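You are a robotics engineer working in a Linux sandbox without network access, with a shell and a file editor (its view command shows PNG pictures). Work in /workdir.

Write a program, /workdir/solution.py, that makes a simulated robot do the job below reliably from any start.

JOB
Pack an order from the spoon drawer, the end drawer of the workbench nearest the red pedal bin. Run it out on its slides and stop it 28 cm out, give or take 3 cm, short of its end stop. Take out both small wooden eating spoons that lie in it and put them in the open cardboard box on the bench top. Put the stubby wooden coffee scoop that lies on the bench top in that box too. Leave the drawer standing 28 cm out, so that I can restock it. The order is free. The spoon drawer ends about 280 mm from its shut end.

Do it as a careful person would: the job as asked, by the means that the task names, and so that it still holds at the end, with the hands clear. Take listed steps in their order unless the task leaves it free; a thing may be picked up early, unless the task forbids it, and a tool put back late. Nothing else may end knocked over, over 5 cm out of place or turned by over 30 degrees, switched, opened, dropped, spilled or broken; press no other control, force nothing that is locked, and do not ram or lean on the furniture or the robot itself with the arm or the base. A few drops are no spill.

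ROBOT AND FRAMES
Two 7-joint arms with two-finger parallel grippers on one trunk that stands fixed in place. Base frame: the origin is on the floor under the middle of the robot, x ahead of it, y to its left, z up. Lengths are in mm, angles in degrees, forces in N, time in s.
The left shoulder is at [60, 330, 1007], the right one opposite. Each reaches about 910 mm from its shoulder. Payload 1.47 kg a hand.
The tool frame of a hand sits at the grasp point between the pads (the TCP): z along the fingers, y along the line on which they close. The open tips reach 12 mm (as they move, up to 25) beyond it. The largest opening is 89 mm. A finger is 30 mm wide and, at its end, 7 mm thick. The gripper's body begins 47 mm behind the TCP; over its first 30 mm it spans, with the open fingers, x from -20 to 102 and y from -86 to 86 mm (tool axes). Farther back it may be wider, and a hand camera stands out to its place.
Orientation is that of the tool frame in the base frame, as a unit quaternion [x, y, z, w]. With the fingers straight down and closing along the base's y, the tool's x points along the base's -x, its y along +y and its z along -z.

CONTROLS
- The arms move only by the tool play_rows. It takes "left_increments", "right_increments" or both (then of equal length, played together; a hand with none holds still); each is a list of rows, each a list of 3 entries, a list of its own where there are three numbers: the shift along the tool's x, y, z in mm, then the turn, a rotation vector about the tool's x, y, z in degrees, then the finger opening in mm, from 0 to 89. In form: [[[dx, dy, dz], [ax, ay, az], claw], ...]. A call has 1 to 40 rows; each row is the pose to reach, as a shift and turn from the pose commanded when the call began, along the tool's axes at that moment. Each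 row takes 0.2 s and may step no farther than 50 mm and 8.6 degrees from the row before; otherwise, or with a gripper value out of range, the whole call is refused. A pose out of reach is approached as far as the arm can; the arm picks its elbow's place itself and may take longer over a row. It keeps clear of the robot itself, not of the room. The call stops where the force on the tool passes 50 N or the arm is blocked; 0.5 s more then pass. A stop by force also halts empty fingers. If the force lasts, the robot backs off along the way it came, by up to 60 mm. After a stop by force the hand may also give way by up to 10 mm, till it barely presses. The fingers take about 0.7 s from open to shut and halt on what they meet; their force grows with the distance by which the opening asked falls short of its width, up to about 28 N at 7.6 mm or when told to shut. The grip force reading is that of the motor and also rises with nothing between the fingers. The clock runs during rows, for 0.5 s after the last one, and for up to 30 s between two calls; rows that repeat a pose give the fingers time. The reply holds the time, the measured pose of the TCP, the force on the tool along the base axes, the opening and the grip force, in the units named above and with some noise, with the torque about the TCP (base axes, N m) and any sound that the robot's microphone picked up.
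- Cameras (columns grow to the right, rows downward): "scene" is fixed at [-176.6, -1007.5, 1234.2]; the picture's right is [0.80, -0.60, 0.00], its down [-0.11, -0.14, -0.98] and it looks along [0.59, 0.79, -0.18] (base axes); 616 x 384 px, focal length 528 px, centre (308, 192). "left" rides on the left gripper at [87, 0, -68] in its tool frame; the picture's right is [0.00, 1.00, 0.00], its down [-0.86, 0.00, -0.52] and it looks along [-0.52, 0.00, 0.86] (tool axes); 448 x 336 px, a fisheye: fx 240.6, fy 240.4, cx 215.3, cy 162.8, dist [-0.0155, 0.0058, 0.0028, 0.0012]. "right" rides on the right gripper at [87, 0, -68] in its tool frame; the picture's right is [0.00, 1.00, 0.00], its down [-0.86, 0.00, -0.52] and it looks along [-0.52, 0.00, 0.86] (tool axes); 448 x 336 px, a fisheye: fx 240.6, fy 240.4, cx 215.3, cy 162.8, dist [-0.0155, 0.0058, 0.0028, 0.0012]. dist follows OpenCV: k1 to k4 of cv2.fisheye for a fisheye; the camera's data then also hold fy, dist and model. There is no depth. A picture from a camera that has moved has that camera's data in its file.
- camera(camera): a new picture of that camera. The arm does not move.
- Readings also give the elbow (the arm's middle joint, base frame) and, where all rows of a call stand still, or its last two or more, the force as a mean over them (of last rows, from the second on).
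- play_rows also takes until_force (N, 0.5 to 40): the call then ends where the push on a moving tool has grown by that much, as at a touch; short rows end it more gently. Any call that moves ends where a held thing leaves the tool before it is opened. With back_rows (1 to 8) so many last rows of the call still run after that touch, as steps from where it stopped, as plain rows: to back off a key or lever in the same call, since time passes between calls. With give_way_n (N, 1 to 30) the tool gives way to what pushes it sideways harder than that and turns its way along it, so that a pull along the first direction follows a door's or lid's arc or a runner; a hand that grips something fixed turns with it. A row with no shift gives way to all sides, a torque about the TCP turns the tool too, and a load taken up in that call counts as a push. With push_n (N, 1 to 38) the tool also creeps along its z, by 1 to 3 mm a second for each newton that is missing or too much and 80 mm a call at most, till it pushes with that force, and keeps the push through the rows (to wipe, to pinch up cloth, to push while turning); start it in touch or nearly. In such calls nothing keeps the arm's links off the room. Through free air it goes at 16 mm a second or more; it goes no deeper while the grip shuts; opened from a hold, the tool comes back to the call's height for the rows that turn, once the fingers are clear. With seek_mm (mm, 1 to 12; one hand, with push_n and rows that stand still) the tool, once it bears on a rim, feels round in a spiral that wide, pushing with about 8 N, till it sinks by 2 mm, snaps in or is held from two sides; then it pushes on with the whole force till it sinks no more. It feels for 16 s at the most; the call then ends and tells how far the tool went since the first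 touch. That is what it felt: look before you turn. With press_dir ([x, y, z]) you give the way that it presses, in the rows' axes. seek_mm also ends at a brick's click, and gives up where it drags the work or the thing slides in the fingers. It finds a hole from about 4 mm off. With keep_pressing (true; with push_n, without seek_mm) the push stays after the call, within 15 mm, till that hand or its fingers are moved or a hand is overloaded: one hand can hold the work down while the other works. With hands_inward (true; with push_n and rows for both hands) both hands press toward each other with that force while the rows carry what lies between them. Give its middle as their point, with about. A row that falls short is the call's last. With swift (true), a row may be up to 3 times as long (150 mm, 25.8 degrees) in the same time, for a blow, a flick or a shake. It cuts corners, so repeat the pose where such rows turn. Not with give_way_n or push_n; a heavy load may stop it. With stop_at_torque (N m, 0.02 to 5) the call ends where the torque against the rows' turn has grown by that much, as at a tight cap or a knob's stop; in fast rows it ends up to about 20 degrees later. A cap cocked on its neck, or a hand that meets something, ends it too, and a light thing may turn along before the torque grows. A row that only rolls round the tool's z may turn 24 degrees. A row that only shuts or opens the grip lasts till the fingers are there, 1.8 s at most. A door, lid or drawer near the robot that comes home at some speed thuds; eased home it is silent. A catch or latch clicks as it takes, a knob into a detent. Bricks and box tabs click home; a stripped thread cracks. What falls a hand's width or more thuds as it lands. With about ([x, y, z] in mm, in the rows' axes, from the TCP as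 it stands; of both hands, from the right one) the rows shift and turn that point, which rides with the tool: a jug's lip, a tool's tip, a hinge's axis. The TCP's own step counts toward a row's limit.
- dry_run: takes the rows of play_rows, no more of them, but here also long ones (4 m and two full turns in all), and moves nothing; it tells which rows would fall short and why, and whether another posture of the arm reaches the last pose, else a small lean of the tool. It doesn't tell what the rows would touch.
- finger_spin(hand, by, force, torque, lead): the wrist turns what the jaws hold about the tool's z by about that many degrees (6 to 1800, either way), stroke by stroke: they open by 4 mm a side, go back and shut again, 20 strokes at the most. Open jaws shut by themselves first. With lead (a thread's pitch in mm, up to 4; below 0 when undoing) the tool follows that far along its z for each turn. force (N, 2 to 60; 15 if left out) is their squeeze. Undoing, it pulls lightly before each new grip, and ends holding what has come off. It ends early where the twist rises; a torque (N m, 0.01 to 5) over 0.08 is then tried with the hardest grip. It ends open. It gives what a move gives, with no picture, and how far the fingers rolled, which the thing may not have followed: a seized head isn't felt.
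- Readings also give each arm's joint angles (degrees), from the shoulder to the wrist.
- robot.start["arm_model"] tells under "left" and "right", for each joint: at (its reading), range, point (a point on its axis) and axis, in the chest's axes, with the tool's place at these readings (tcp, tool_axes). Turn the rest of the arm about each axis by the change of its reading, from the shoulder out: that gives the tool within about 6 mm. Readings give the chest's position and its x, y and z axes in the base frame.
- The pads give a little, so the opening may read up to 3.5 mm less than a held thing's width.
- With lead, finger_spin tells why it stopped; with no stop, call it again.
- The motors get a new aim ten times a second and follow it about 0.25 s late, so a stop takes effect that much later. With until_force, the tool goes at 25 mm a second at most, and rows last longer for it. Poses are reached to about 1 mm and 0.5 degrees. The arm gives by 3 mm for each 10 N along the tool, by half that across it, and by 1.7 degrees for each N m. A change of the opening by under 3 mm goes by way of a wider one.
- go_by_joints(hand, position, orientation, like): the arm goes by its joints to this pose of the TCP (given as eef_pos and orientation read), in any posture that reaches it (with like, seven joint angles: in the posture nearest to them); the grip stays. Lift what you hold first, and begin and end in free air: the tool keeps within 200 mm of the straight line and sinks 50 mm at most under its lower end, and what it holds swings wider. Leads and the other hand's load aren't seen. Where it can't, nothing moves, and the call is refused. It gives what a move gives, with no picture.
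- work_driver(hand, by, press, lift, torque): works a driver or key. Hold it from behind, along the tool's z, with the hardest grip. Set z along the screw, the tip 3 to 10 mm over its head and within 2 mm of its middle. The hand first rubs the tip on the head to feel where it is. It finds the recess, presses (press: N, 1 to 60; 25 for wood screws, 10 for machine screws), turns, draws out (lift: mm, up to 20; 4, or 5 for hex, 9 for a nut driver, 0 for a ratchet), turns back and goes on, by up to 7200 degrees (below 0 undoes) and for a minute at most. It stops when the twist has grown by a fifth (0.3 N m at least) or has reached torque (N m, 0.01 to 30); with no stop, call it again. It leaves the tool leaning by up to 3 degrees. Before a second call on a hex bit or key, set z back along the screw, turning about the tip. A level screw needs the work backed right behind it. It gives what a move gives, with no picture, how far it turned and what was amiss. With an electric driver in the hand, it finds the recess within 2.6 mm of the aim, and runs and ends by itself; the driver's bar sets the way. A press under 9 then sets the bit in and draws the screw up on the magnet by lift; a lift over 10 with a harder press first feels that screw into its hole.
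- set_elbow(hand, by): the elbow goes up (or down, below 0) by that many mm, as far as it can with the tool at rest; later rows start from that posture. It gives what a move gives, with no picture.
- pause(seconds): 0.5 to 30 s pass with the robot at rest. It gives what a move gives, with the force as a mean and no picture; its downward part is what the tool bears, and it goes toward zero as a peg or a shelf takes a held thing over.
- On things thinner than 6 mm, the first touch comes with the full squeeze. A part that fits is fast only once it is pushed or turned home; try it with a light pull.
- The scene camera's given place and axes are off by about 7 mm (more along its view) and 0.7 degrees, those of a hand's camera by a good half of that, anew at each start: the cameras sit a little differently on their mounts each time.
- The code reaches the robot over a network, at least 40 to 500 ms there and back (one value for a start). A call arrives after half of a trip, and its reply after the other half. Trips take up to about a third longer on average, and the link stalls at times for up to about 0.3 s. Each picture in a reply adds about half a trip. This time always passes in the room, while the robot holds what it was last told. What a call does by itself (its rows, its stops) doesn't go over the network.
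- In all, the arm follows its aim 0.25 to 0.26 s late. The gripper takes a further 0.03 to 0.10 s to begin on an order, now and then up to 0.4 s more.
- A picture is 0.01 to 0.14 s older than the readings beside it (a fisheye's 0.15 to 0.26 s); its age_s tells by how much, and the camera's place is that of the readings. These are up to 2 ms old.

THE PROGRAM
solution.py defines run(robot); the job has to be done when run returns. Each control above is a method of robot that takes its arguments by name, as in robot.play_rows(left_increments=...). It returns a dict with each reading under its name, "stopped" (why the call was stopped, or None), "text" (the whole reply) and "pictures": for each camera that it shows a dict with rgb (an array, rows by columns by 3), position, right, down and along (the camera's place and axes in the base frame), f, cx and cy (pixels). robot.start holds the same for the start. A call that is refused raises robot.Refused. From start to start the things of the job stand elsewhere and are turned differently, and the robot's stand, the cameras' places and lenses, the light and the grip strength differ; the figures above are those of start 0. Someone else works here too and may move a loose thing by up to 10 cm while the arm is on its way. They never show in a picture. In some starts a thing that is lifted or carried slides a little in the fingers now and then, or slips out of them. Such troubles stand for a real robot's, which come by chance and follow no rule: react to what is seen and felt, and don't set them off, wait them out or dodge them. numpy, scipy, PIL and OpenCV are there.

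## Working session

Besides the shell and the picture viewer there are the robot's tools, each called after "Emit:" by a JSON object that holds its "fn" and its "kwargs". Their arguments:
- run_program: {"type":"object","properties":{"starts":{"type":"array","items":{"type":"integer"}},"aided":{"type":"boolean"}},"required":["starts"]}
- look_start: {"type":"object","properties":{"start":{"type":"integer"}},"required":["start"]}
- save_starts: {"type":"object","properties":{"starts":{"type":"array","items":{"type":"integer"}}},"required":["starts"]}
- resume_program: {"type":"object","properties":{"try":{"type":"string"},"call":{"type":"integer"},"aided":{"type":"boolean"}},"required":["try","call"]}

Start 0 reads:
t: 0.0
left_eef_pos: [332.5, 206.8, 1243.6]
left_orientation: [0.0, 1.0, 0.0, 0.0]
left_ft_force: [0.4, 0.1, -0.4]
left_moment: [0.01, 0.03, 0.0]
left_grip_width: 89.2
left_grip_force: 0.1
left_joint angles: [50.4, -25.2, -15.9, 92.7, -7.2, 111.5, -146.7]
left_elbow: [20.7, 401.1, 1293.6]
right_eef_pos: [291.0, -134.4, 1274.7]
right_orientation: [0.0, 1.0, 0.0, 0.0]
right_ft_force: [0.6, -0.1, 0.3]
right_moment: [0.0, 0.0, 0.02]
right_grip_width: 88.9
right_grip_force: 0.0
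right_joint angles: [47.1, -19.3, -4.4, 83.0, -1.6, 116.2, -137.8]
right_elbow: [31.9, -367.6, 1301.6]
chest position: [-0.0, 0.1, 1007.2]
chest axes: [[1.0, -0.0002, 0.0], [0.0002, 1.0, 0.0], [0.0, 0.0, 1.0]]
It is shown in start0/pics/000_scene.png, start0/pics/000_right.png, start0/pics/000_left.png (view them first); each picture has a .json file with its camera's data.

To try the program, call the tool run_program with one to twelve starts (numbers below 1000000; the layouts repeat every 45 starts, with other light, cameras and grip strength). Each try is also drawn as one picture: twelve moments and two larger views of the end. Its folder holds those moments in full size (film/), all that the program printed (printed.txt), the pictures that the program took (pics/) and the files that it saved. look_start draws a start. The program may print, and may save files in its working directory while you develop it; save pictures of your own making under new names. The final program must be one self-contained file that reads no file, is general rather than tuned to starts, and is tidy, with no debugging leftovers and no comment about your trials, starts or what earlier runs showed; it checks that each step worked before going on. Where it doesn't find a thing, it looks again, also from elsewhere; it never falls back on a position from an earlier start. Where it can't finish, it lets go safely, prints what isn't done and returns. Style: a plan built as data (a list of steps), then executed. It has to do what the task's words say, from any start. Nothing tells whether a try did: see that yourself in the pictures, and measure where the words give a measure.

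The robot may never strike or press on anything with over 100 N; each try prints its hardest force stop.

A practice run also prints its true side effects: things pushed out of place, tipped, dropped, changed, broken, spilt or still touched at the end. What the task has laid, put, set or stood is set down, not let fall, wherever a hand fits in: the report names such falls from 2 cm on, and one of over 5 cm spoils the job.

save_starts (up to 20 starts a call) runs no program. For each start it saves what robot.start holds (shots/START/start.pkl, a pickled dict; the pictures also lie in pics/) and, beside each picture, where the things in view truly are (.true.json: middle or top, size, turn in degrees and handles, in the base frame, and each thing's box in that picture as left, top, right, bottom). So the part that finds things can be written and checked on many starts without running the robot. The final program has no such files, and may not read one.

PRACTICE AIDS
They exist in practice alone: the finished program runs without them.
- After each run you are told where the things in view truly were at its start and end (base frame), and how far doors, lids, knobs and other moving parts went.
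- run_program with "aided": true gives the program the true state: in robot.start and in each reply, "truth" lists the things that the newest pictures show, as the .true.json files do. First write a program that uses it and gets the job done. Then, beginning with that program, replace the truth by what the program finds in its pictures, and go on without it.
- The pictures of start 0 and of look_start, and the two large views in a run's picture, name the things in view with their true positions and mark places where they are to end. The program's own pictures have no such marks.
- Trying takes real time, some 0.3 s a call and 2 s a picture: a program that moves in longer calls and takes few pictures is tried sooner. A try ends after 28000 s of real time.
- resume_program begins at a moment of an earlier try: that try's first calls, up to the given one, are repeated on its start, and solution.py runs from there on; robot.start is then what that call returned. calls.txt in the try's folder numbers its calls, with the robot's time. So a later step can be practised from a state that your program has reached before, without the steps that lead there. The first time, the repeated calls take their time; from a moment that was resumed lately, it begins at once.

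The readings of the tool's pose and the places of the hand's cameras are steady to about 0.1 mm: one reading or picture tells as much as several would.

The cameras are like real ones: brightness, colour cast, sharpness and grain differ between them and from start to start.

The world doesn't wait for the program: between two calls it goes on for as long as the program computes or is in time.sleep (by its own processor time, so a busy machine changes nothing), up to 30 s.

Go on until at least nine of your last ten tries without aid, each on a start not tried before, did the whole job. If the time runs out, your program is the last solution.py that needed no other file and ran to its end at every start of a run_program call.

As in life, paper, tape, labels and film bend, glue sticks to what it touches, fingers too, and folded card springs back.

```bash
cd /workdir && ls -laR . | head -60 && cat start0/pics/*.json; nproc; free -g; python3 -c "import cv2, scipy, numpy; print(cv2.__version__, scipy.__version__, numpy.__version__)"; pip list 2>/dev/null
```

```text
.:
total 16
drwxr-xr-x  4 agent agent 4096 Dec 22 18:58 .
drwxr-xr-x 22 root  root  4096 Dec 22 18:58 ..
drwxr-xr-x  2 agent agent 4096 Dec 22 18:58 pics
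drwxr-xr-x  3 agent agent 4096 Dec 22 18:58 start0

./pics:
total 8
drwxr-xr-x 2 agent agent 4096 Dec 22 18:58 .
drwxr-xr-x 4 agent agent 4096 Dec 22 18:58 ..

./start0:
total 12
drwxr-xr-x 3 agent agent 4096 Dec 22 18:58 .
drwxr-xr-x 4 agent agent 4096 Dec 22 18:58 ..
drwxr-xr-x 2 agent agent 4096 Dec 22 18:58 pics

./start0/pics:
total 708
drwxr-xr-x 2 agent agent   4096 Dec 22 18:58 .
drwxr-xr-x 3 agent agent   4096 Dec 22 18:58 ..
-rw-r--r-- 1 agent agent    264 Jan  1  1970 000_left.json
-rw-r--r-- 1 agent agent 199807 Jan  1  1970 000_left.png
-rw-r--r-- 1 agent agent    272 Jan  1  1970 000_right.json
-rw-r--r-- 1 agent agent 200849 Jan  1  1970 000_right.png
-rw-r--r-- 1 agent agent    199 Jan  1  1970 000_scene.json
-rw-r--r-- 1 agent agent 295936 Jan  1  1970 000_scene.png
{"position": [246.6, 206.8, 1311.4], "right": [0.0002, 1.0, -0.0002], "down": [0.856, -0.0, 0.517], "along": [0.517, -0.0003, -0.856], "f": 240.6, "cx": 215.3, "cy": 162.8, "fy": 240.4, "dist": [-0.0155, 0.0058, 0.0028, 0.0012], "model": "fisheye", "age_s": 0.212}{"position": [203.8, -134.4, 1342.4], "right": [0.0007, 1.0, -0.0001], "down": [0.8561, -0.0005, 0.5168], "along": [0.5168, -0.0004, -0.8561], "f": 240.6, "cx": 215.3, "cy": 162.8, "fy": 240.4, "dist": [-0.0155, 0.0058, 0.0028, 0.0012], "model": "fisheye", "age_s": 0.235}{"position": [-176.6, -1007.5, 1234.2], "right": [0.7998, -0.6002, 0.0], "down": [-0.1057, -0.1408, -0.9844], "along": [0.5908, 0.7873, -0.1761], "f": 527.5, "cx": 308.0, "cy": 192.0, "age_s": 0.036}2
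               total        used        free      shared  buff/cache   available
Mem:               3           0           3           0           0           3
Swap:              0           0           0
4.12.0 1.16.1 2.3.5
```

View /workdir/start0/pics/000_scene.png

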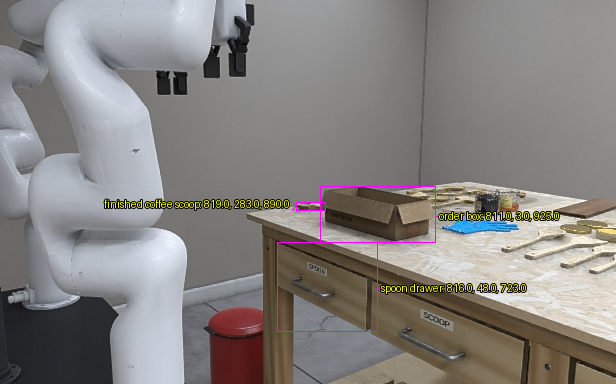

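View /workdir/start0/pics/000_right.png

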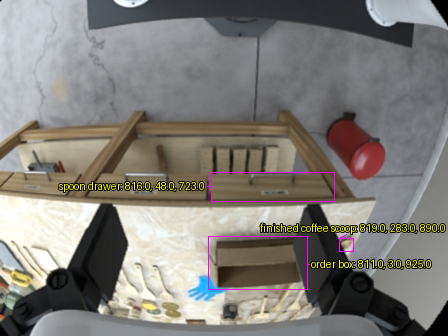

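View /workdir/start0/pics/000_left.png

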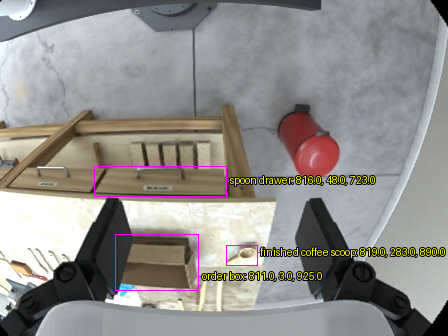

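Emit:
{"fn": "save_starts", "kwargs": {"starts": [0,1,2,3,4,5,6,7,8,9,10,11,12,13,14,15,16,17,18,19]}}

```text
shots/0: start.pkl, pics/000_scene.true.json, pics/000_right.true.json, pics/000_left.true.json
shots/1: start.pkl, pics/000_scene.true.json, pics/000_right.true.json, pics/000_left.true.json
shots/2: start.pkl, pics/000_scene.true.json, pics/000_right.true.json, pics/000_left.true.json
shots/3: start.pkl, pics/000_scene.true.json, pics/000_right.true.json, pics/000_left.true.json
shots/4: start.pkl, pics/000_scene.true.json, pics/000_right.true.json, pics/000_left.true.json
shots/5: start.pkl, pics/000_scene.true.json, pics/000_right.true.json, pics/000_left.true.json
shots/6: start.pkl, pics/000_scene.true.json, pics/000_right.true.json, pics/000_left.true.json
shots/7: start.pkl, pics/000_scene.true.json, pics/000_right.true.json, pics/000_left.true.json
shots/8: start.pkl, pics/000_scene.true.json, pics/000_right.true.json, pics/000_left.true.json
shots/9: start.pkl, pics/000_scene.true.json, pics/000_right.true.json, pics/000_left.true.json
shots/10: start.pkl, pics/000_scene.true.json, pics/000_right.true.json, pics/000_left.true.json
shots/11: start.pkl, pics/000_scene.true.json, pics/000_right.true.json, pics/000_left.true.json
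shots/12: start.pkl, pics/000_scene.true.json, pics/000_right.true.json, pics/000_left.true.json
shots/13: start.pkl, pics/000_scene.true.json, pics/000_right.true.json, pics/000_left.true.json
shots/14: start.pkl, pics/000_scene.true.json, pics/000_right.true.json, pics/000_left.true.json
shots/15: start.pkl, pics/000_scene.true.json, pics/000_right.true.json, pics/000_left.true.json
shots/16: start.pkl, pics/000_scene.true.json, pics/000_right.true.json, pics/000_left.true.json
shots/17: start.pkl, pics/000_scene.true.json, pics/000_right.true.json, pics/000_left.true.json
shots/18: start.pkl, pics/000_scene.true.json, pics/000_right.true.json, pics/000_left.true.json
shots/19: start.pkl, pics/000_scene.true.json, pics/000_right.true.json, pics/000_left.true.json
```

Emit:
{"fn": "look_start", "kwargs": {"start": 1}}

```text
t: 0.0
left_eef_pos: [306.5, 93.4, 1253.8]
left_orientation: [0.0, 1.0, 0.0, 0.0]
left_ft_force: [-0.4, -0.8, -0.7]
left_moment: [0.01, -0.01, 0.01]
left_grip_width: 88.8
left_grip_force: 0.0
left_joint angles: [40.6, -15.0, 2.4, 83.6, 0.7, 111.4, -136.9]
left_elbow: [40.0, 345.2, 1303.5]
right_eef_pos: [365.0, -141.0, 1233.4]
right_orientation: [0.0, 1.0, 0.0, 0.0]
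right_ft_force: [-0.6, -0.1, 0.7]
right_moment: [-0.01, -0.02, 0.0]
right_grip_width: 88.6
right_grip_force: 0.0
right_joint angles: [63.0, -15.9, -23.4, 86.7, -6.5, 107.8, -141.5]
right_elbow: [63.5, -370.4, 1302.6]
chest position: [-0.0, -0.1, 1006.8]
chest axes: [[1.0, -0.0002, 0.0], [0.0002, 1.0, 0.0], [0.0, 0.0, 1.0]]
pictures: runs/002_start1/pics/000_scene.png, runs/002_start1/pics/000_right.png, runs/002_start1/pics/000_left.png
```

```bash
cd /workdir && ls -R shots/0 runs; for f in shots/0/pics/*.true.json; do echo $f; cat $f; echo; done; python3 -c "
import pickle
s=pickle.load(open('shots/0/start.pkl','rb'))
for k,v in s.items():
    if k=='pictures':
        for c,p in v.items(): print(c,{a:(b if a!='rgb' else b.shape) for a,b in p.items()})
    else: print(k,repr(v))
"
```

```text
runs:
002_start1

runs/002_start1:
pics

runs/002_start1/pics:
000_left.json
000_left.png
000_right.json
000_right.png
000_scene.json
000_scene.png

shots/0:
pics
start.pkl

shots/0/pics:
000_left.json
000_left.png
000_left.true.json
000_right.json
000_right.png
000_right.true.json
000_scene.json
000_scene.png
000_scene.true.json
shots/0/pics/000_left.true.json
{"time_s": 0.0, "things": [{"name": "spoon drawer", "centre": [816.0, 48.0, 723.0], "handles": [[615.0, 48.0, 735.0]], "moves": "slides", "axis": [-1.0, 0.0, 0.0], "now": 0.0, "shut_open": [0.0, 330.0], "box": [94, 166, 226, 196]}, {"name": "order box", "centre": [811.0, 3.0, 925.0], "size": [308.0, 167.0, 90.0], "yaw": -89.0, "tilt": 0, "foot_top_z": [880.0, 970.0], "box": [115, 234, 198, 290]}, {"name": "finished coffee scoop", "centre": [819.0, 283.0, 890.0], "size": [114.0, 49.0, 20.0], "yaw": 141.0, "tilt": 0, "foot_top_z": [880.0, 900.0], "box": [226, 245, 257, 265]}]}
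shots/0/pics/000_right.true.json
{"time_s": 0.0, "things": [{"name": "spoon drawer", "centre": [816.0, 48.0, 723.0], "handles": [[615.0, 48.0, 735.0]], "moves": "slides", "axis": [-1.0, 0.0, 0.0], "now": 0.0, "shut_open": [0.0, 330.0], "box": [211, 172, 334, 201]}, {"name": "order box", "centre": [811.0, 3.0, 925.0], "size": [308.0, 167.0, 90.0], "yaw": -89.0, "tilt": 0, "foot_top_z": [880.0, 970.0], "box": [208, 236, 307, 289]}, {"name": "finished coffee scoop", "centre": [819.0, 283.0, 890.0], "size": [114.0, 49.0, 20.0], "yaw": 141.0, "tilt": 0, "foot_top_z": [880.0, 900.0], "box": [339, 238, 353, 251]}]}
shots/0/pics/000_scene.true.json
{"time_s": 0.0, "things": [{"name": "spoon drawer", "centre": [816.0, 48.0, 723.0], "handles": [[615.0, 48.0, 735.0]], "moves": "slides", "axis": [-1.0, 0.0, 0.0], "now": 0.0, "shut_open": [0.0, 330.0], "box": [277, 242, 377, 331]}, {"name": "order box", "centre": [811.0, 3.0, 925.0], "size": [308.0, 167.0, 90.0], "yaw": -89.0, "tilt": 0, "foot_top_z": [880.0, 970.0], "box": [320, 186, 435, 242]}, {"name": "finished coffee scoop", "centre": [819.0, 283.0, 890.0], "size": [114.0, 49.0, 20.0], "yaw": 141.0, "tilt": 0, "foot_top_z": [880.0, 900.0], "box": [296, 202, 325, 210]}]}
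stopped None
text 't: 0.0\nleft_eef_pos: [332.5, 206.8, 1243.6]\nleft_orientation: [0.0, 1.0, 0.0, 0.0]\nleft_ft_force: [0.4, 0.1, -0.4]\nleft_moment: [0.01, 0.03, 0.0]\nleft_grip_width: 89.2\nleft_grip_force: 0.1\nleft_joint angles: [50.4, -25.2, -15.9, 92.7, -7.2, 111.5, -146.7]\nleft_elbow: [20.7, 401.1, 1293.6]\nright_eef_pos: [291.0, -134.4, 1274.7]\nright_orientation: [0.0, 1.0, 0.0, 0.0]\nright_ft_force: [0.6, -0.1, 0.3]\nright_moment: [0.0, 0.0, 0.02]\nright_grip_width: 88.9\nright_grip_force: 0.0\nright_joint angles: [47.1, -19.3, -4.4, 83.0, -1.6, 116.2, -137.8]\nright_elbow: [31.9, -367.6, 1301.6]\nchest position: [-0.0, 0.1, 1007.2]\nchest axes: [[1.0, -0.0002, 0.0], [0.0002, 1.0, 0.0], [0.0, 0.0, 1.0]]'
t 0.0
left_eef_pos [332.5, 206.8, 1243.6]
left_orientation [0.0, 1.0, 0.0, 0.0]
left_ft_force [0.4, 0.1, -0.4]
left_moment [0.01, 0.03, 0.0]
left_grip_width 89.2
left_grip_force 0.1
left_joint angles [50.4, -25.2, -15.9, 92.7, -7.2, 111.5, -146.7]
left_elbow [20.7, 401.1, 1293.6]
right_eef_pos [291.0, -134.4, 1274.7]
right_orientation [0.0, 1.0, 0.0, 0.0]
right_ft_force [0.6, -0.1, 0.3]
right_moment [0.0, 0.0, 0.02]
right_grip_width 88.9
right_grip_force 0.0
right_joint angles [47.1, -19.3, -4.4, 83.0, -1.6, 116.2, -137.8]
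right_elbow [31.9, -367.6, 1301.6]
chest position [-0.0, 0.1, 1007.2]
chest axes [[1.0, -0.0002, 0.0], [0.0002, 1.0, 0.0], [0.0, 0.0, 1.0]]
scene {'position': array([ -176.6, -1007.5,  1234.2]), 'right': array([ 0.7998, -0.6002,  0.    ]), 'down': array([-0.1057, -0.1408, -0.9844]), 'along': array([ 0.5908,  0.7873, -0.1761]), 'f': 527.5, 'cx': 308.0, 'cy': 192.0, 'age_s': 0.036, 'rgb': (384, 616, 3)}
right {'position': array([ 203.8, -134.4, 1342.4]), 'right': array([ 7.e-04,  1.e+00, -1.e-04]), 'down': array([ 8.561e-01, -5.000e-04,  5.168e-01]), 'along': array([ 5.168e-01, -4.000e-04, -8.561e-01]), 'f': 240.6, 'cx': 215.3, 'cy': 162.8, 'fy': 240.4, 'dist': array([-0.0155,  0.0058,  0.0028,  0.0012]), 'model': 'fisheye', 'age_s': 0.235, 'rgb': (336, 448, 3)}
left {'position': array([ 246.6,  206.8, 1311.4]), 'right': array([ 2.e-04,  1.e+00, -2.e-04]), 'down': array([ 0.856, -0.   ,  0.517]), 'along': array([ 5.17e-01, -3.00e-04, -8.56e-01]), 'f': 240.6, 'cx': 215.3, 'cy': 162.8, 'fy': 240.4, 'dist': array([-0.0155,  0.0058,  0.0028,  0.0012]), 'model': 'fisheye', 'age_s': 0.212, 'rgb': (336, 448, 3)}
arm_model {'left': {'at': [50.39, -25.17, -15.9, 92.72, -7.19, 111.45, -146.71], 'range': [[-175.0, 175.0], [-116.0, 118.0], [-175.0, 175.0], [-3.0, 181.0], [-175.0, 175.0], [-95.0, 178.0], [-175.0, 175.0]], 'point': [[60.0, 330.0, 0.0], [60.0, 330.0, 0.0], [-19.4, 426.0, 265.2], [20.8, 400.0, 286.7], [269.0, 248.5, 483.5], [269.0, 248.5, 483.5], [332.6, 206.8, 386.5]], 'axis': [[0.0, 0.0, -1.0], [0.7704, 0.6375, 0.0], [0.2711, -0.3277, -0.905], [0.5829, 0.8041, -0.1165], [-0.7779, 0.511, -0.3657], [0.549, 0.8358, 0.0], [0.0, 0.0, 1.0]], 'slides': [False, False, False, False, False, False, False], 'tcp': [332.6, 206.8, 236.7], 'tool_axes': [[-1.0, 0.0002, 0.0], [0.0002, 1.0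, 0.0], [0.0, 0.0, -1.0]]}, 'right': {'at': [47.06, -19.26, -4.38, 83.04, -1.61, 116.16, -137.78], 'range': [[-175.0, 175.0], [-116.0, 118.0], [-175.0, 175.0], [-3.0, 181.0], [-175.0, 175.0], [-95.0, 178.0], [-175.0, 175.0]], 'point': [[60.0, -330.0, 0.0], [60.0, -330.0, 0.0], [-5.8, -400.7, 276.6], [30.8, -367.3, 293.9], [234.6, -185.3, 514.4], [234.6, -185.3, 514.4], [290.9, -134.2, 417.4]], 'axis': [[0.0, 0.0, 1.0], [-0.732, 0.6813, 0.0], [-0.2247, -0.2414, 0.944], [-0.6808, 0.732, 0.0252], [0.6648, 0.6031, 0.4409], [-0.6719, 0.7406, 0.0], [0.0001, 0.0, -1.0]], 'slides': [False, False, False, False, False, False, False], 'tcp': [290.9, -134.2, 267.6], 'tool_axes': [[-1.0, 0.0002, -0.0001], [0.0002, 1.0, 0.0], [0.0001, 0.0, -1.0]]}}
```

Emit:
{"fn": "save_starts", "kwargs": {"starts": [20,21,22,23,24,25,26,27,28,29,30,31,32,33,34,35,36,37,38,39]}}

```text
shots/20: start.pkl, pics/000_scene.true.json, pics/000_right.true.json, pics/000_left.true.json
shots/21: start.pkl, pics/000_scene.true.json, pics/000_right.true.json, pics/000_left.true.json
shots/22: start.pkl, pics/000_scene.true.json, pics/000_right.true.json, pics/000_left.true.json
shots/23: start.pkl, pics/000_scene.true.json, pics/000_right.true.json, pics/000_left.true.json
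shots/24: start.pkl, pics/000_scene.true.json, pics/000_right.true.json, pics/000_left.true.json
shots/25: start.pkl, pics/000_scene.true.json, pics/000_right.true.json, pics/000_left.true.json
shots/26: start.pkl, pics/000_scene.true.json, pics/000_right.true.json, pics/000_left.true.json
shots/27: start.pkl, pics/000_scene.true.json, pics/000_right.true.json, pics/000_left.true.json
shots/28: start.pkl, pics/000_scene.true.json, pics/000_right.true.json, pics/000_left.true.json
shots/29: start.pkl, pics/000_scene.true.json, pics/000_right.true.json, pics/000_left.true.json
shots/30: start.pkl, pics/000_scene.true.json, pics/000_right.true.json, pics/000_left.true.json
shots/31: start.pkl, pics/000_scene.true.json, pics/000_right.true.json, pics/000_left.true.json
shots/32: start.pkl, pics/000_scene.true.json, pics/000_right.true.json, pics/000_left.true.json
shots/33: start.pkl, pics/000_scene.true.json, pics/000_right.true.json, pics/000_left.true.json
shots/34: start.pkl, pics/000_scene.true.json, pics/000_right.true.json, pics/000_left.true.json
shots/35: start.pkl, pics/000_scene.true.json, pics/000_right.true.json, pics/000_left.true.json
shots/36: start.pkl, pics/000_scene.true.json, pics/000_right.true.json, pics/000_left.true.json
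shots/37: start.pkl, pics/000_scene.true.json, pics/000_right.true.json, pics/000_left.true.json
shots/38: start.pkl, pics/000_scene.true.json, pics/000_right.true.json, pics/000_left.true.json
shots/39: start.pkl, pics/000_scene.true.json, pics/000_right.true.json, pics/000_left.true.json
```

Emit:
{"fn": "save_starts", "kwargs": {"starts": [40,41,42,43,44]}}

```text
shots/40: start.pkl, pics/000_scene.true.json, pics/000_right.true.json, pics/000_left.true.json
shots/41: start.pkl, pics/000_scene.true.json, pics/000_right.true.json, pics/000_left.true.json
shots/42: start.pkl, pics/000_scene.true.json, pics/000_right.true.json, pics/000_left.true.json
shots/43: start.pkl, pics/000_scene.true.json, pics/000_right.true.json, pics/000_left.true.json
shots/44: start.pkl, pics/000_scene.true.json, pics/000_right.true.json, pics/000_left.true.json
```

```bash
cd /workdir && cat > tab.py <<'E'
import json,pickle,glob
for i in range(45):
    th={}
    for c in ['scene','left','right']:
        for t in json.load(open(f'shots/{i}/pics/000_{c}.true.json'))['things']:
            th[t['name']]=t
    s=pickle.load(open(f'shots/{i}/start.pkl','rb'))
    d=th.get('spoon drawer',{}); b=th.get('order box',{}); sc=th.get('finished coffee scoop',{})
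    print(i,'D',d.get('handles'),d.get('axis'),d.get('now'),d.get('shut_open'),'B',b.get('centre'),b.get('size'),b.get('yaw'),'S',sc.get('centre'),sc.get('size'),sc.get('yaw'),[k for k in th if k not in('spoon drawer','order box','finished coffee scoop')], s['chest position'], s['scene']['position'] if 'scene' in s else '')
E
python3 tab.py
python3 - <<'E'
from PIL import Image
for k,(a,b) in enumerate([(0,12),(12,24),(24,36),(36,45)]):
    W=Image.new('RGB',(616*3,384*4))
    for n,i in enumerate(range(a,b)):
        W.paste(Image.open(f'/workdir/shots/{i}/pics/000_scene.png'),(616*(n%3),384*(n//3)))
    W.save(f'/workdir/pics/scene{k}.png')
E
```

```text
0 D [[615.0, 48.0, 735.0]] [-1.0, 0.0, 0.0] 0.0 [0.0, 330.0] B [811.0, 3.0, 925.0] [308.0, 167.0, 90.0] -89.0 S [819.0, 283.0, 890.0] [114.0, 49.0, 20.0] 141.0 [] [-0.0, 0.1, 1007.2] 
1 D [[615.0, 48.0, 735.0]] [-1.0, 0.0, 0.0] 0.0 [0.0, 330.0] B [757.0, -147.0, 925.0] [308.0, 167.0, 90.0] 177.0 S [784.0, 174.0, 890.0] [114.0, 49.0, 20.0] 30.0 [] [-0.0, -0.1, 1006.8] 
2 D [[615.0, -52.0, 735.0]] [-1.0, 0.0, 0.0] 0.0 [0.0, 330.0] B [731.0, -299.0, 925.0] [308.0, 167.0, 90.0] -86.0 S [784.0, 44.0, 890.0] [114.0, 49.0, 20.0] -171.0 [] [-0.1, -0.1, 1007.1] 
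3 D [[665.0, 48.0, 735.0]] [-1.0, 0.0, 0.0] 0.0 [0.0, 330.0] B [766.0, -34.0, 925.0] [308.0, 167.0, 90.0] -73.0 S [872.0, 217.0, 890.0] [114.0, 49.0, 20.0] 3.0 [] [-0.0, 0.0, 1007.1] 
4 D [[665.0, 48.0, 735.0]] [-1.0, 0.0, 0.0] 0.0 [0.0, 330.0] B [797.0, -11.0, 925.0] [308.0, 167.0, 90.0] 40.0 S [876.0, 264.0, 890.0] [114.0, 49.0, 20.0] 159.0 [] [0.1, 0.2, 1006.9] 
5 D [[565.0, -2.0, 735.0]] [-1.0, 0.0, 0.0] 0.0 [0.0, 330.0] B [750.0, -160.0, 925.0] [308.0, 167.0, 90.0] -100.0 S [702.0, 171.0, 890.0] [114.0, 49.0, 20.0] -25.0 [] [0.1, -0.1, 1006.9] 
6 D [[565.0, -2.0, 735.0]] [-1.0, 0.0, 0.0] 0.0 [0.0, 330.0] B [784.0, -127.0, 925.0] [308.0, 167.0, 90.0] -84.0 S [804.0, 126.0, 890.0] [114.0, 49.0, 20.0] 111.0 [] [0.0, -0.2, 1007.2] 
7 D [[665.0, -2.0, 735.0]] [-1.0, 0.0, 0.0] 0.0 [0.0, 330.0] B [828.0, -108.0, 925.0] [308.0, 167.0, 90.0] -121.0 S [757.0, 222.0, 890.0] [114.0, 49.0, 20.0] -127.0 [] [-0.2, -0.1, 1006.9] 
8 D [[615.0, 48.0, 735.0]] [-1.0, 0.0, 0.0] 0.0 [0.0, 330.0] B [811.0, 8.0, 925.0] [308.0, 167.0, 90.0] -98.0 S [796.0, 277.0, 890.0] [114.0, 49.0, 20.0] 54.0 [] [0.1, -0.0, 1006.9] 
9 D [[565.0, 48.0, 735.0]] [-1.0, 0.0, 0.0] 0.0 [0.0, 330.0] B [695.0, -90.0, 925.0] [308.0, 167.0, 90.0] -21.0 S [738.0, 236.0, 890.0] [114.0, 49.0, 20.0] 141.0 [] [-0.0, 0.1, 1007.1] 
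10 D [[565.0, 48.0, 735.0]] [-1.0, 0.0, 0.0] 0.0 [0.0, 330.0] B [687.0, 19.0, 925.0] [308.0, 167.0, 90.0] 88.0 S [756.0, 262.0, 890.0] [114.0, 49.0, 20.0] 93.0 [] [0.2, -0.0, 1007.0] 
11 D [[615.0, -2.0, 735.0]] [-1.0, 0.0, 0.0] 0.0 [0.0, 330.0] B [749.0, -183.0, 925.0] [308.0, 167.0, 90.0] 82.0 S [846.0, 247.0, 890.0] [114.0, 49.0, 20.0] -38.0 [] [0.1, -0.1, 1006.9] 
12 D [[615.0, -52.0, 735.0]] [-1.0, 0.0, 0.0] 0.0 [0.0, 330.0] B [781.0, -176.0, 925.0] [308.0, 167.0, 90.0] 168.0 S [721.0, 103.0, 890.0] [114.0, 49.0, 20.0] -82.0 [] [-0.1, -0.2, 1007.1] 
13 D [[615.0, 48.0, 735.0]] [-1.0, 0.0, 0.0] 0.0 [0.0, 330.0] B [691.0, 49.0, 925.0] [308.0, 167.0, 90.0] -94.0 S [866.0, 223.0, 890.0] [114.0, 49.0, 20.0] -123.0 [] [0.1, 0.1, 1007.1] 
14 D [[615.0, -2.0, 735.0]] [-1.0, 0.0, 0.0] 0.0 [0.0, 330.0] B [752.0, -24.0, 925.0] [308.0, 167.0, 90.0] 28.0 S [846.0, 225.0, 890.0] [114.0, 49.0, 20.0] 94.0 [] [0.1, 0.0, 1007.1] 
15 D [[665.0, -52.0, 735.0]] [-1.0, 0.0, 0.0] 0.0 [0.0, 330.0] B [775.0, -291.0, 925.0] [308.0, 167.0, 90.0] -91.0 S [894.0, 46.0, 890.0] [114.0, 49.0, 20.0] 148.0 [] [0.1, -0.0, 1007.1] 
16 D [[565.0, -2.0, 735.0]] [-1.0, 0.0, 0.0] 0.0 [0.0, 330.0] B [693.0, -37.0, 925.0] [308.0, 167.0, 90.0] -32.0 S [797.0, 253.0, 890.0] [114.0, 49.0, 20.0] 153.0 [] [0.0, -0.1, 1007.0] 
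17 D [[665.0, -52.0, 735.0]] [-1.0, 0.0, 0.0] 0.0 [0.0, 330.0] B [811.0, -184.0, 925.0] [308.0, 167.0, 90.0] -115.0 S [722.0, 59.0, 890.0] [114.0, 49.0, 20.0] -4.0 [] [-0.0, 0.1, 1007.0] 
18 D [[615.0, -2.0, 735.0]] [-1.0, 0.0, 0.0] 0.0 [0.0, 330.0] B [742.0, -114.0, 925.0] [308.0, 167.0, 90.0] 36.0 S [737.0, 169.0, 890.0] [114.0, 49.0, 20.0] 173.0 [] [0.1, -0.0, 1007.0] 
19 D [[665.0, -2.0, 735.0]] [-1.0, 0.0, 0.0] 0.0 [0.0, 330.0] B [797.0, -58.0, 925.0] [308.0, 167.0, 90.0] 81.0 S [844.0, 200.0, 890.0] [114.0, 49.0, 20.0] 79.0 [] [-0.1, 0.1, 1006.9] 
20 D [[665.0, 48.0, 735.0]] [-1.0, 0.0, 0.0] 0.0 [0.0, 330.0] B [807.0, -2.0, 925.0] [308.0, 167.0, 90.0] -96.0 S [906.0, 282.0, 890.0] [114.0, 49.0, 20.0] 53.0 [] [-0.0, 0.0, 1007.0] 
21 D [[665.0, -52.0, 735.0]] [-1.0, 0.0, 0.0] 0.0 [0.0, 330.0] B [813.0, -85.0, 925.0] [308.0, 167.0, 90.0] 118.0 S [831.0, 192.0, 890.0] [114.0, 49.0, 20.0] 145.0 [] [0.4, -0.0, 1007.1] 
22 D [[565.0, 48.0, 735.0]] [-1.0, 0.0, 0.0] 0.0 [0.0, 330.0] B [774.0, -95.0, 925.0] [308.0, 167.0, 90.0] 91.0 S [680.0, 176.0, 890.0] [114.0, 49.0, 20.0] -159.0 [] [0.1, -0.0, 1007.0] 
23 D [[665.0, 48.0, 735.0]] [-1.0, 0.0, 0.0] 0.0 [0.0, 330.0] B [827.0, -186.0, 925.0] [308.0, 167.0, 90.0] -96.0 S [831.0, 225.0, 890.0] [114.0, 49.0, 20.0] -56.0 [] [0.1, -0.0, 1007.3] 
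24 D [[665.0, -52.0, 735.0]] [-1.0, 0.0, 0.0] 0.0 [0.0, 330.0] B [837.0, -244.0, 925.0] [308.0, 167.0, 90.0] 2.0 S [822.0, 134.0, 890.0] [114.0, 49.0, 20.0] 92.0 [] [-0.0, 0.0, 1006.8] 
25 D [[615.0, -2.0, 735.0]] [-1.0, 0.0, 0.0] 0.0 [0.0, 330.0] B [782.0, -53.0, 925.0] [308.0, 167.0, 90.0] 0.0 S [851.0, 142.0, 890.0] [114.0, 49.0, 20.0] 124.0 [] [-0.1, -0.2, 1007.0] 
26 D [[615.0, 48.0, 735.0]] [-1.0, 0.0, 0.0] 0.0 [0.0, 330.0] B [749.0, -144.0, 925.0] [308.0, 167.0, 90.0] -154.0 S [685.0, 242.0, 890.0] [114.0, 49.0, 20.0] -19.0 [] [-0.1, -0.1, 1006.9] 
27 D [[615.0, -2.0, 735.0]] [-1.0, 0.0, 0.0] 0.0 [0.0, 330.0] B [795.0, -73.0, 925.0] [308.0, 167.0, 90.0] 100.0 S [668.0, 245.0, 890.0] [114.0, 49.0, 20.0] -62.0 [] [-0.1, 0.0, 1006.9] 
28 D [[665.0, 48.0, 735.0]] [-1.0, 0.0, 0.0] 0.0 [0.0, 330.0] B [769.0, -118.0, 925.0] [308.0, 167.0, 90.0] -95.0 S [749.0, 160.0, 890.0] [114.0, 49.0, 20.0] -103.0 [] [-0.1, 0.1, 1006.9] 
29 D [[665.0, -2.0, 735.0]] [-1.0, 0.0, 0.0] 0.0 [0.0, 330.0] B [785.0, -105.0, 925.0] [308.0, 167.0, 90.0] 7.0 S [764.0, 186.0, 890.0] [114.0, 49.0, 20.0] -87.0 [] [0.0, 0.0, 1007.0] 
30 D [[615.0, -2.0, 735.0]] [-1.0, 0.0, 0.0] 0.0 [0.0, 330.0] B [763.0, -118.0, 925.0] [308.0, 167.0, 90.0] 26.0 S [706.0, 102.0, 890.0] [114.0, 49.0, 20.0] 20.0 [] [-0.0, -0.1, 1007.1] 
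31 D [[565.0, -52.0, 735.0]] [-1.0, 0.0, 0.0] 0.0 [0.0, 330.0] B [728.0, -209.0, 925.0] [308.0, 167.0, 90.0] -113.0 S [795.0, 202.0, 890.0] [114.0, 49.0, 20.0] 92.0 [] [0.1, 0.1, 1006.9] 
32 D [[565.0, -2.0, 735.0]] [-1.0, 0.0, 0.0] 0.0 [0.0, 330.0] B [648.0, -182.0, 925.0] [308.0, 167.0, 90.0] -96.0 S [831.0, 167.0, 890.0] [114.0, 49.0, 20.0] 88.0 [] [0.0, -0.0, 1007.0] 
33 D [[615.0, -2.0, 735.0]] [-1.0, 0.0, 0.0] 0.0 [0.0, 330.0] B [756.0, -164.0, 925.0] [308.0, 167.0, 90.0] 41.0 S [717.0, 157.0, 890.0] [114.0, 49.0, 20.0] -105.0 [] [0.1, -0.2, 1006.9] 
34 D [[665.0, 48.0, 735.0]] [-1.0, 0.0, 0.0] 0.0 [0.0, 330.0] B [842.0, -113.0, 925.0] [308.0, 167.0, 90.0] -83.0 S [846.0, 276.0, 890.0] [114.0, 49.0, 20.0] -72.0 [] [-0.1, 0.0, 1006.9] 
35 D [[665.0, -2.0, 735.0]] [-1.0, 0.0, 0.0] 0.0 [0.0, 330.0] B [832.0, -53.0, 925.0] [308.0, 167.0, 90.0] 0.0 S [759.0, 128.0, 890.0] [114.0, 49.0, 20.0] 44.0 [] [-0.1, 0.0, 1007.0] 
36 D [[615.0, -2.0, 735.0]] [-1.0, 0.0, 0.0] 0.0 [0.0, 330.0] B [753.0, -54.0, 925.0] [308.0, 167.0, 90.0] -1.0 S [672.0, 150.0, 890.0] [114.0, 49.0, 20.0] -117.0 [] [-0.1, -0.1, 1007.1] 
37 D [[615.0, 48.0, 735.0]] [-1.0, 0.0, 0.0] 0.0 [0.0, 330.0] B [702.0, -58.0, 925.0] [308.0, 167.0, 90.0] -98.0 S [849.0, 252.0, 890.0] [114.0, 49.0, 20.0] -90.0 [] [-0.1, -0.0, 1006.9] 
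38 D [[615.0, -2.0, 735.0]] [-1.0, 0.0, 0.0] 0.0 [0.0, 330.0] B [751.0, -76.0, 925.0] [308.0, 167.0, 90.0] -78.0 S [712.0, 254.0, 890.0] [114.0, 49.0, 20.0] -18.0 [] [-0.1, 0.0, 1007.0] 
39 D [[565.0, -2.0, 735.0]] [-1.0, 0.0, 0.0] 0.0 [0.0, 330.0] B [674.0, -165.0, 925.0] [308.0, 167.0, 90.0] 95.0 S [764.0, 97.0, 890.0] [114.0, 49.0, 20.0] -162.0 [] [-0.1, -0.1, 1006.9] 
40 D [[665.0, -2.0, 735.0]] [-1.0, 0.0, 0.0] 0.0 [0.0, 330.0] B [806.0, -94.0, 925.0] [308.0, 167.0, 90.0] -165.0 S [823.0, 116.0, 890.0] [114.0, 49.0, 20.0] 161.0 [] [0.2, -0.0, 1007.0] 
41 D [[565.0, -2.0, 735.0]] [-1.0, 0.0, 0.0] 0.0 [0.0, 330.0] B [696.0, -234.0, 925.0] [308.0, 167.0, 90.0] -179.0 S [648.0, 123.0, 890.0] [114.0, 49.0, 20.0] 78.0 [] [-0.0, -0.1, 1007.1] 
42 D [[615.0, -2.0, 735.0]] [-1.0, 0.0, 0.0] 0.0 [0.0, 330.0] B [792.0, -92.0, 925.0] [308.0, 167.0, 90.0] -73.0 S [820.0, 161.0, 890.0] [114.0, 49.0, 20.0] -118.0 [] [0.1, -0.0, 1007.2] 
43 D [[565.0, -52.0, 735.0]] [-1.0, 0.0, 0.0] 0.0 [0.0, 330.0] B [723.0, -170.0, 925.0] [308.0, 167.0, 90.0] -170.0 S [775.0, 224.0, 890.0] [114.0, 49.0, 20.0] 28.0 [] [-0.0, 0.0, 1007.1] 
44 D [[615.0, -52.0, 735.0]] [-1.0, 0.0, 0.0] 0.0 [0.0, 330.0] B [826.0, -207.0, 925.0] [308.0, 167.0, 90.0] 102.0 S [758.0, 123.0, 890.0] [114.0, 49.0, 20.0] 46.0 [] [-0.0, -0.1, 1007.1] 
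```

View /workdir/pics/scene0.png

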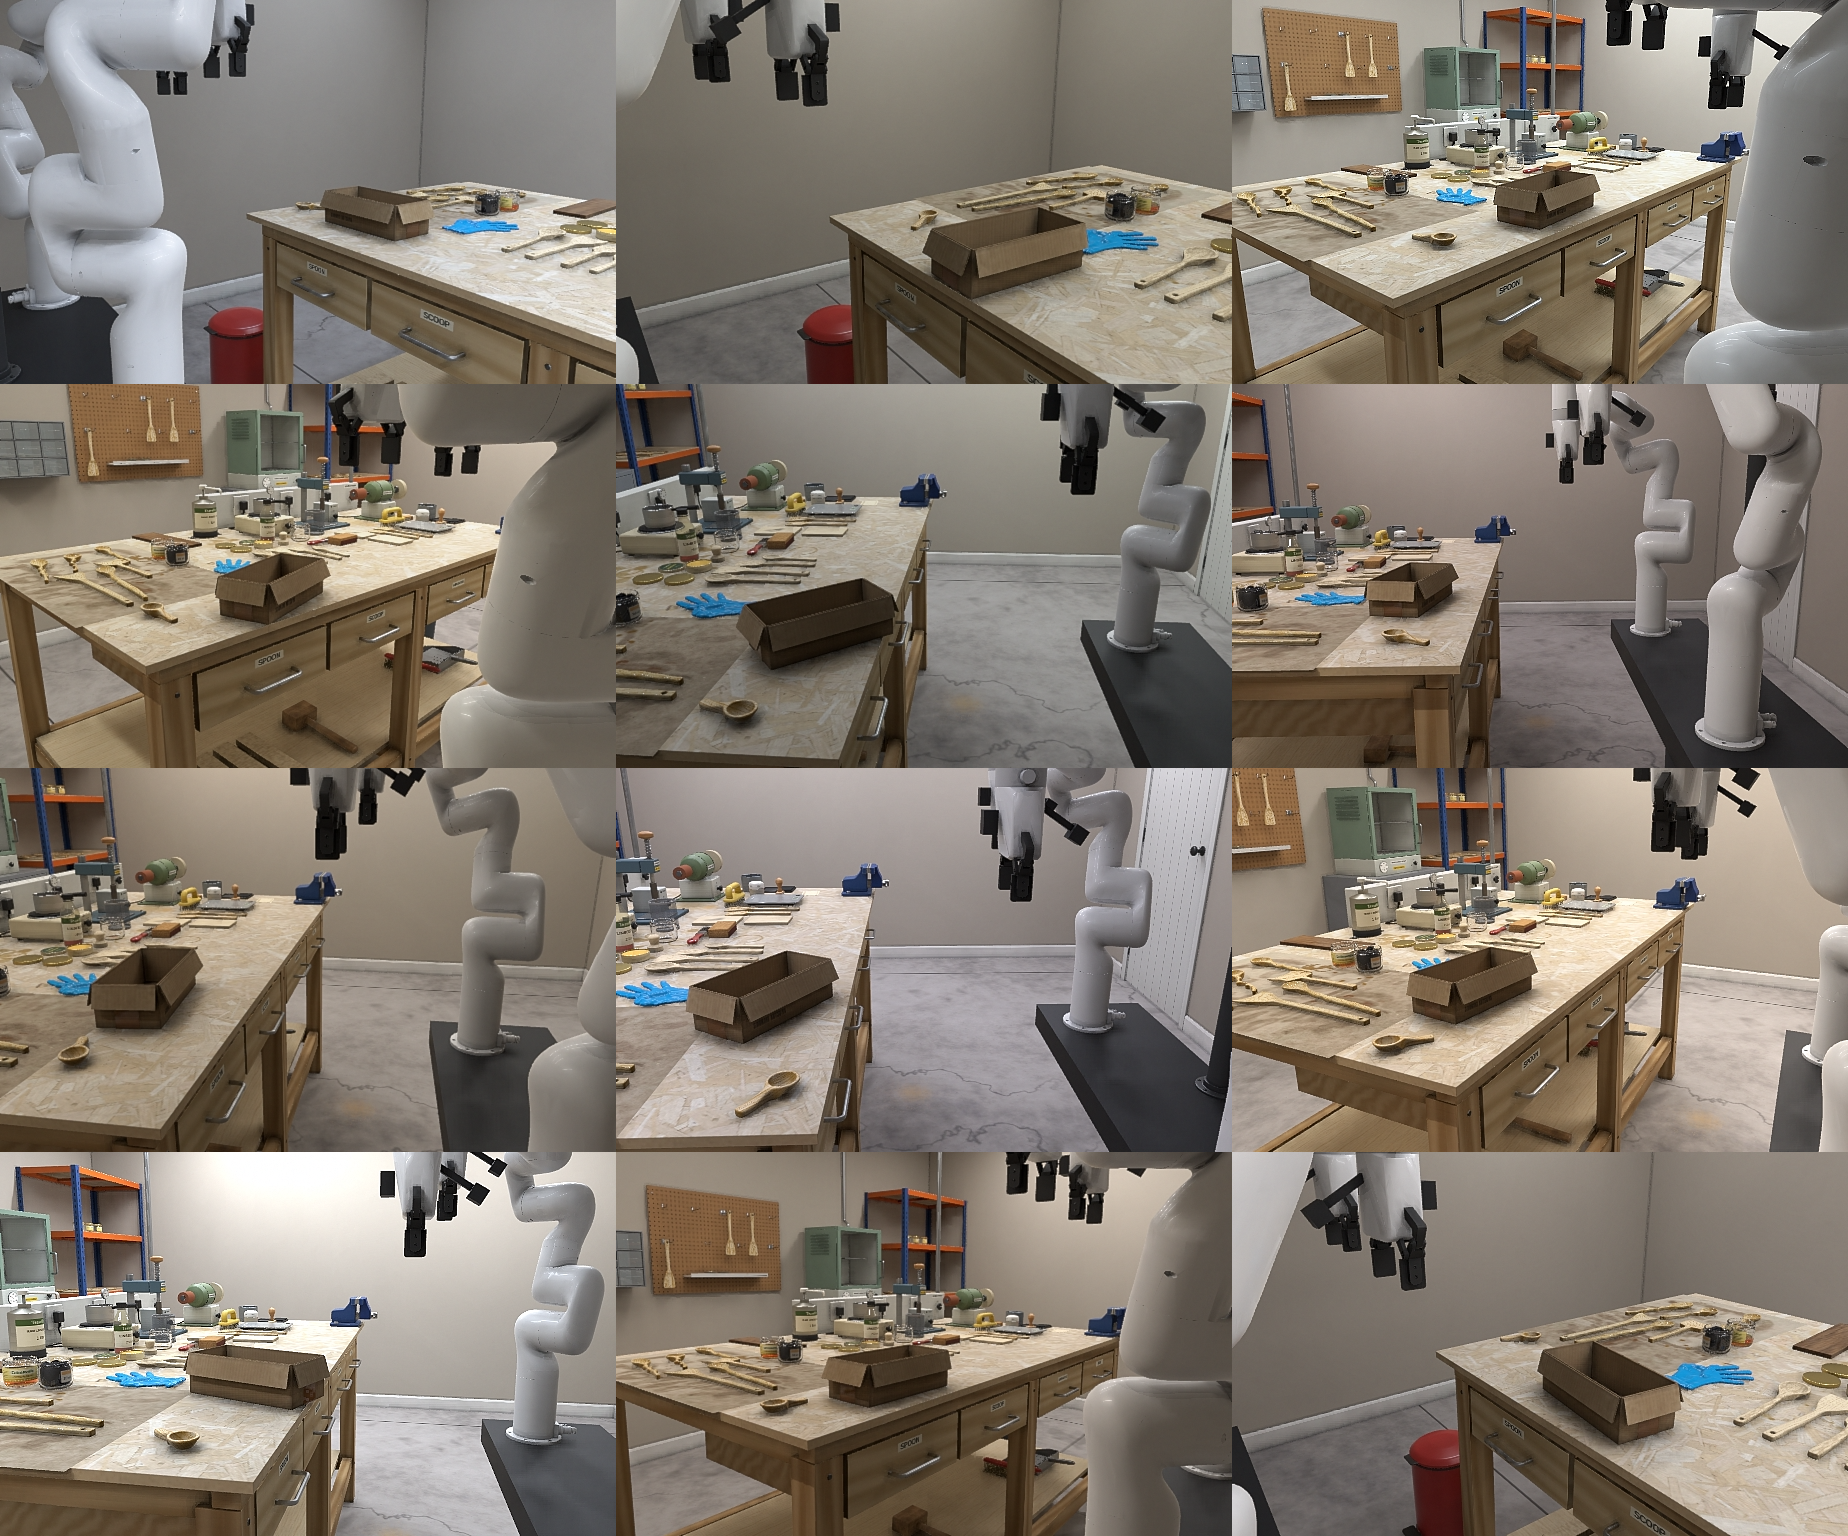

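```bash
cd /workdir && python3 - <<'E'
from PIL import Image
W=Image.new('RGB',(448*4,336*4))
for n,i in enumerate(range(0,8)):
    for k,c in enumerate(['left','right']):
        W.paste(Image.open(f'/workdir/shots/{i}/pics/000_{c}.png').rotate(180),(448*((2*n+k)%4),336*((2*n+k)//4)))
W.save(f'/workdir/pics/hands0.png')
im=Image.open('shots/7/pics/000_scene.png').resize((616*3,384*3),Image.LANCZOS); im.save('pics/s7.png')
E
```

```text
(no output)
```

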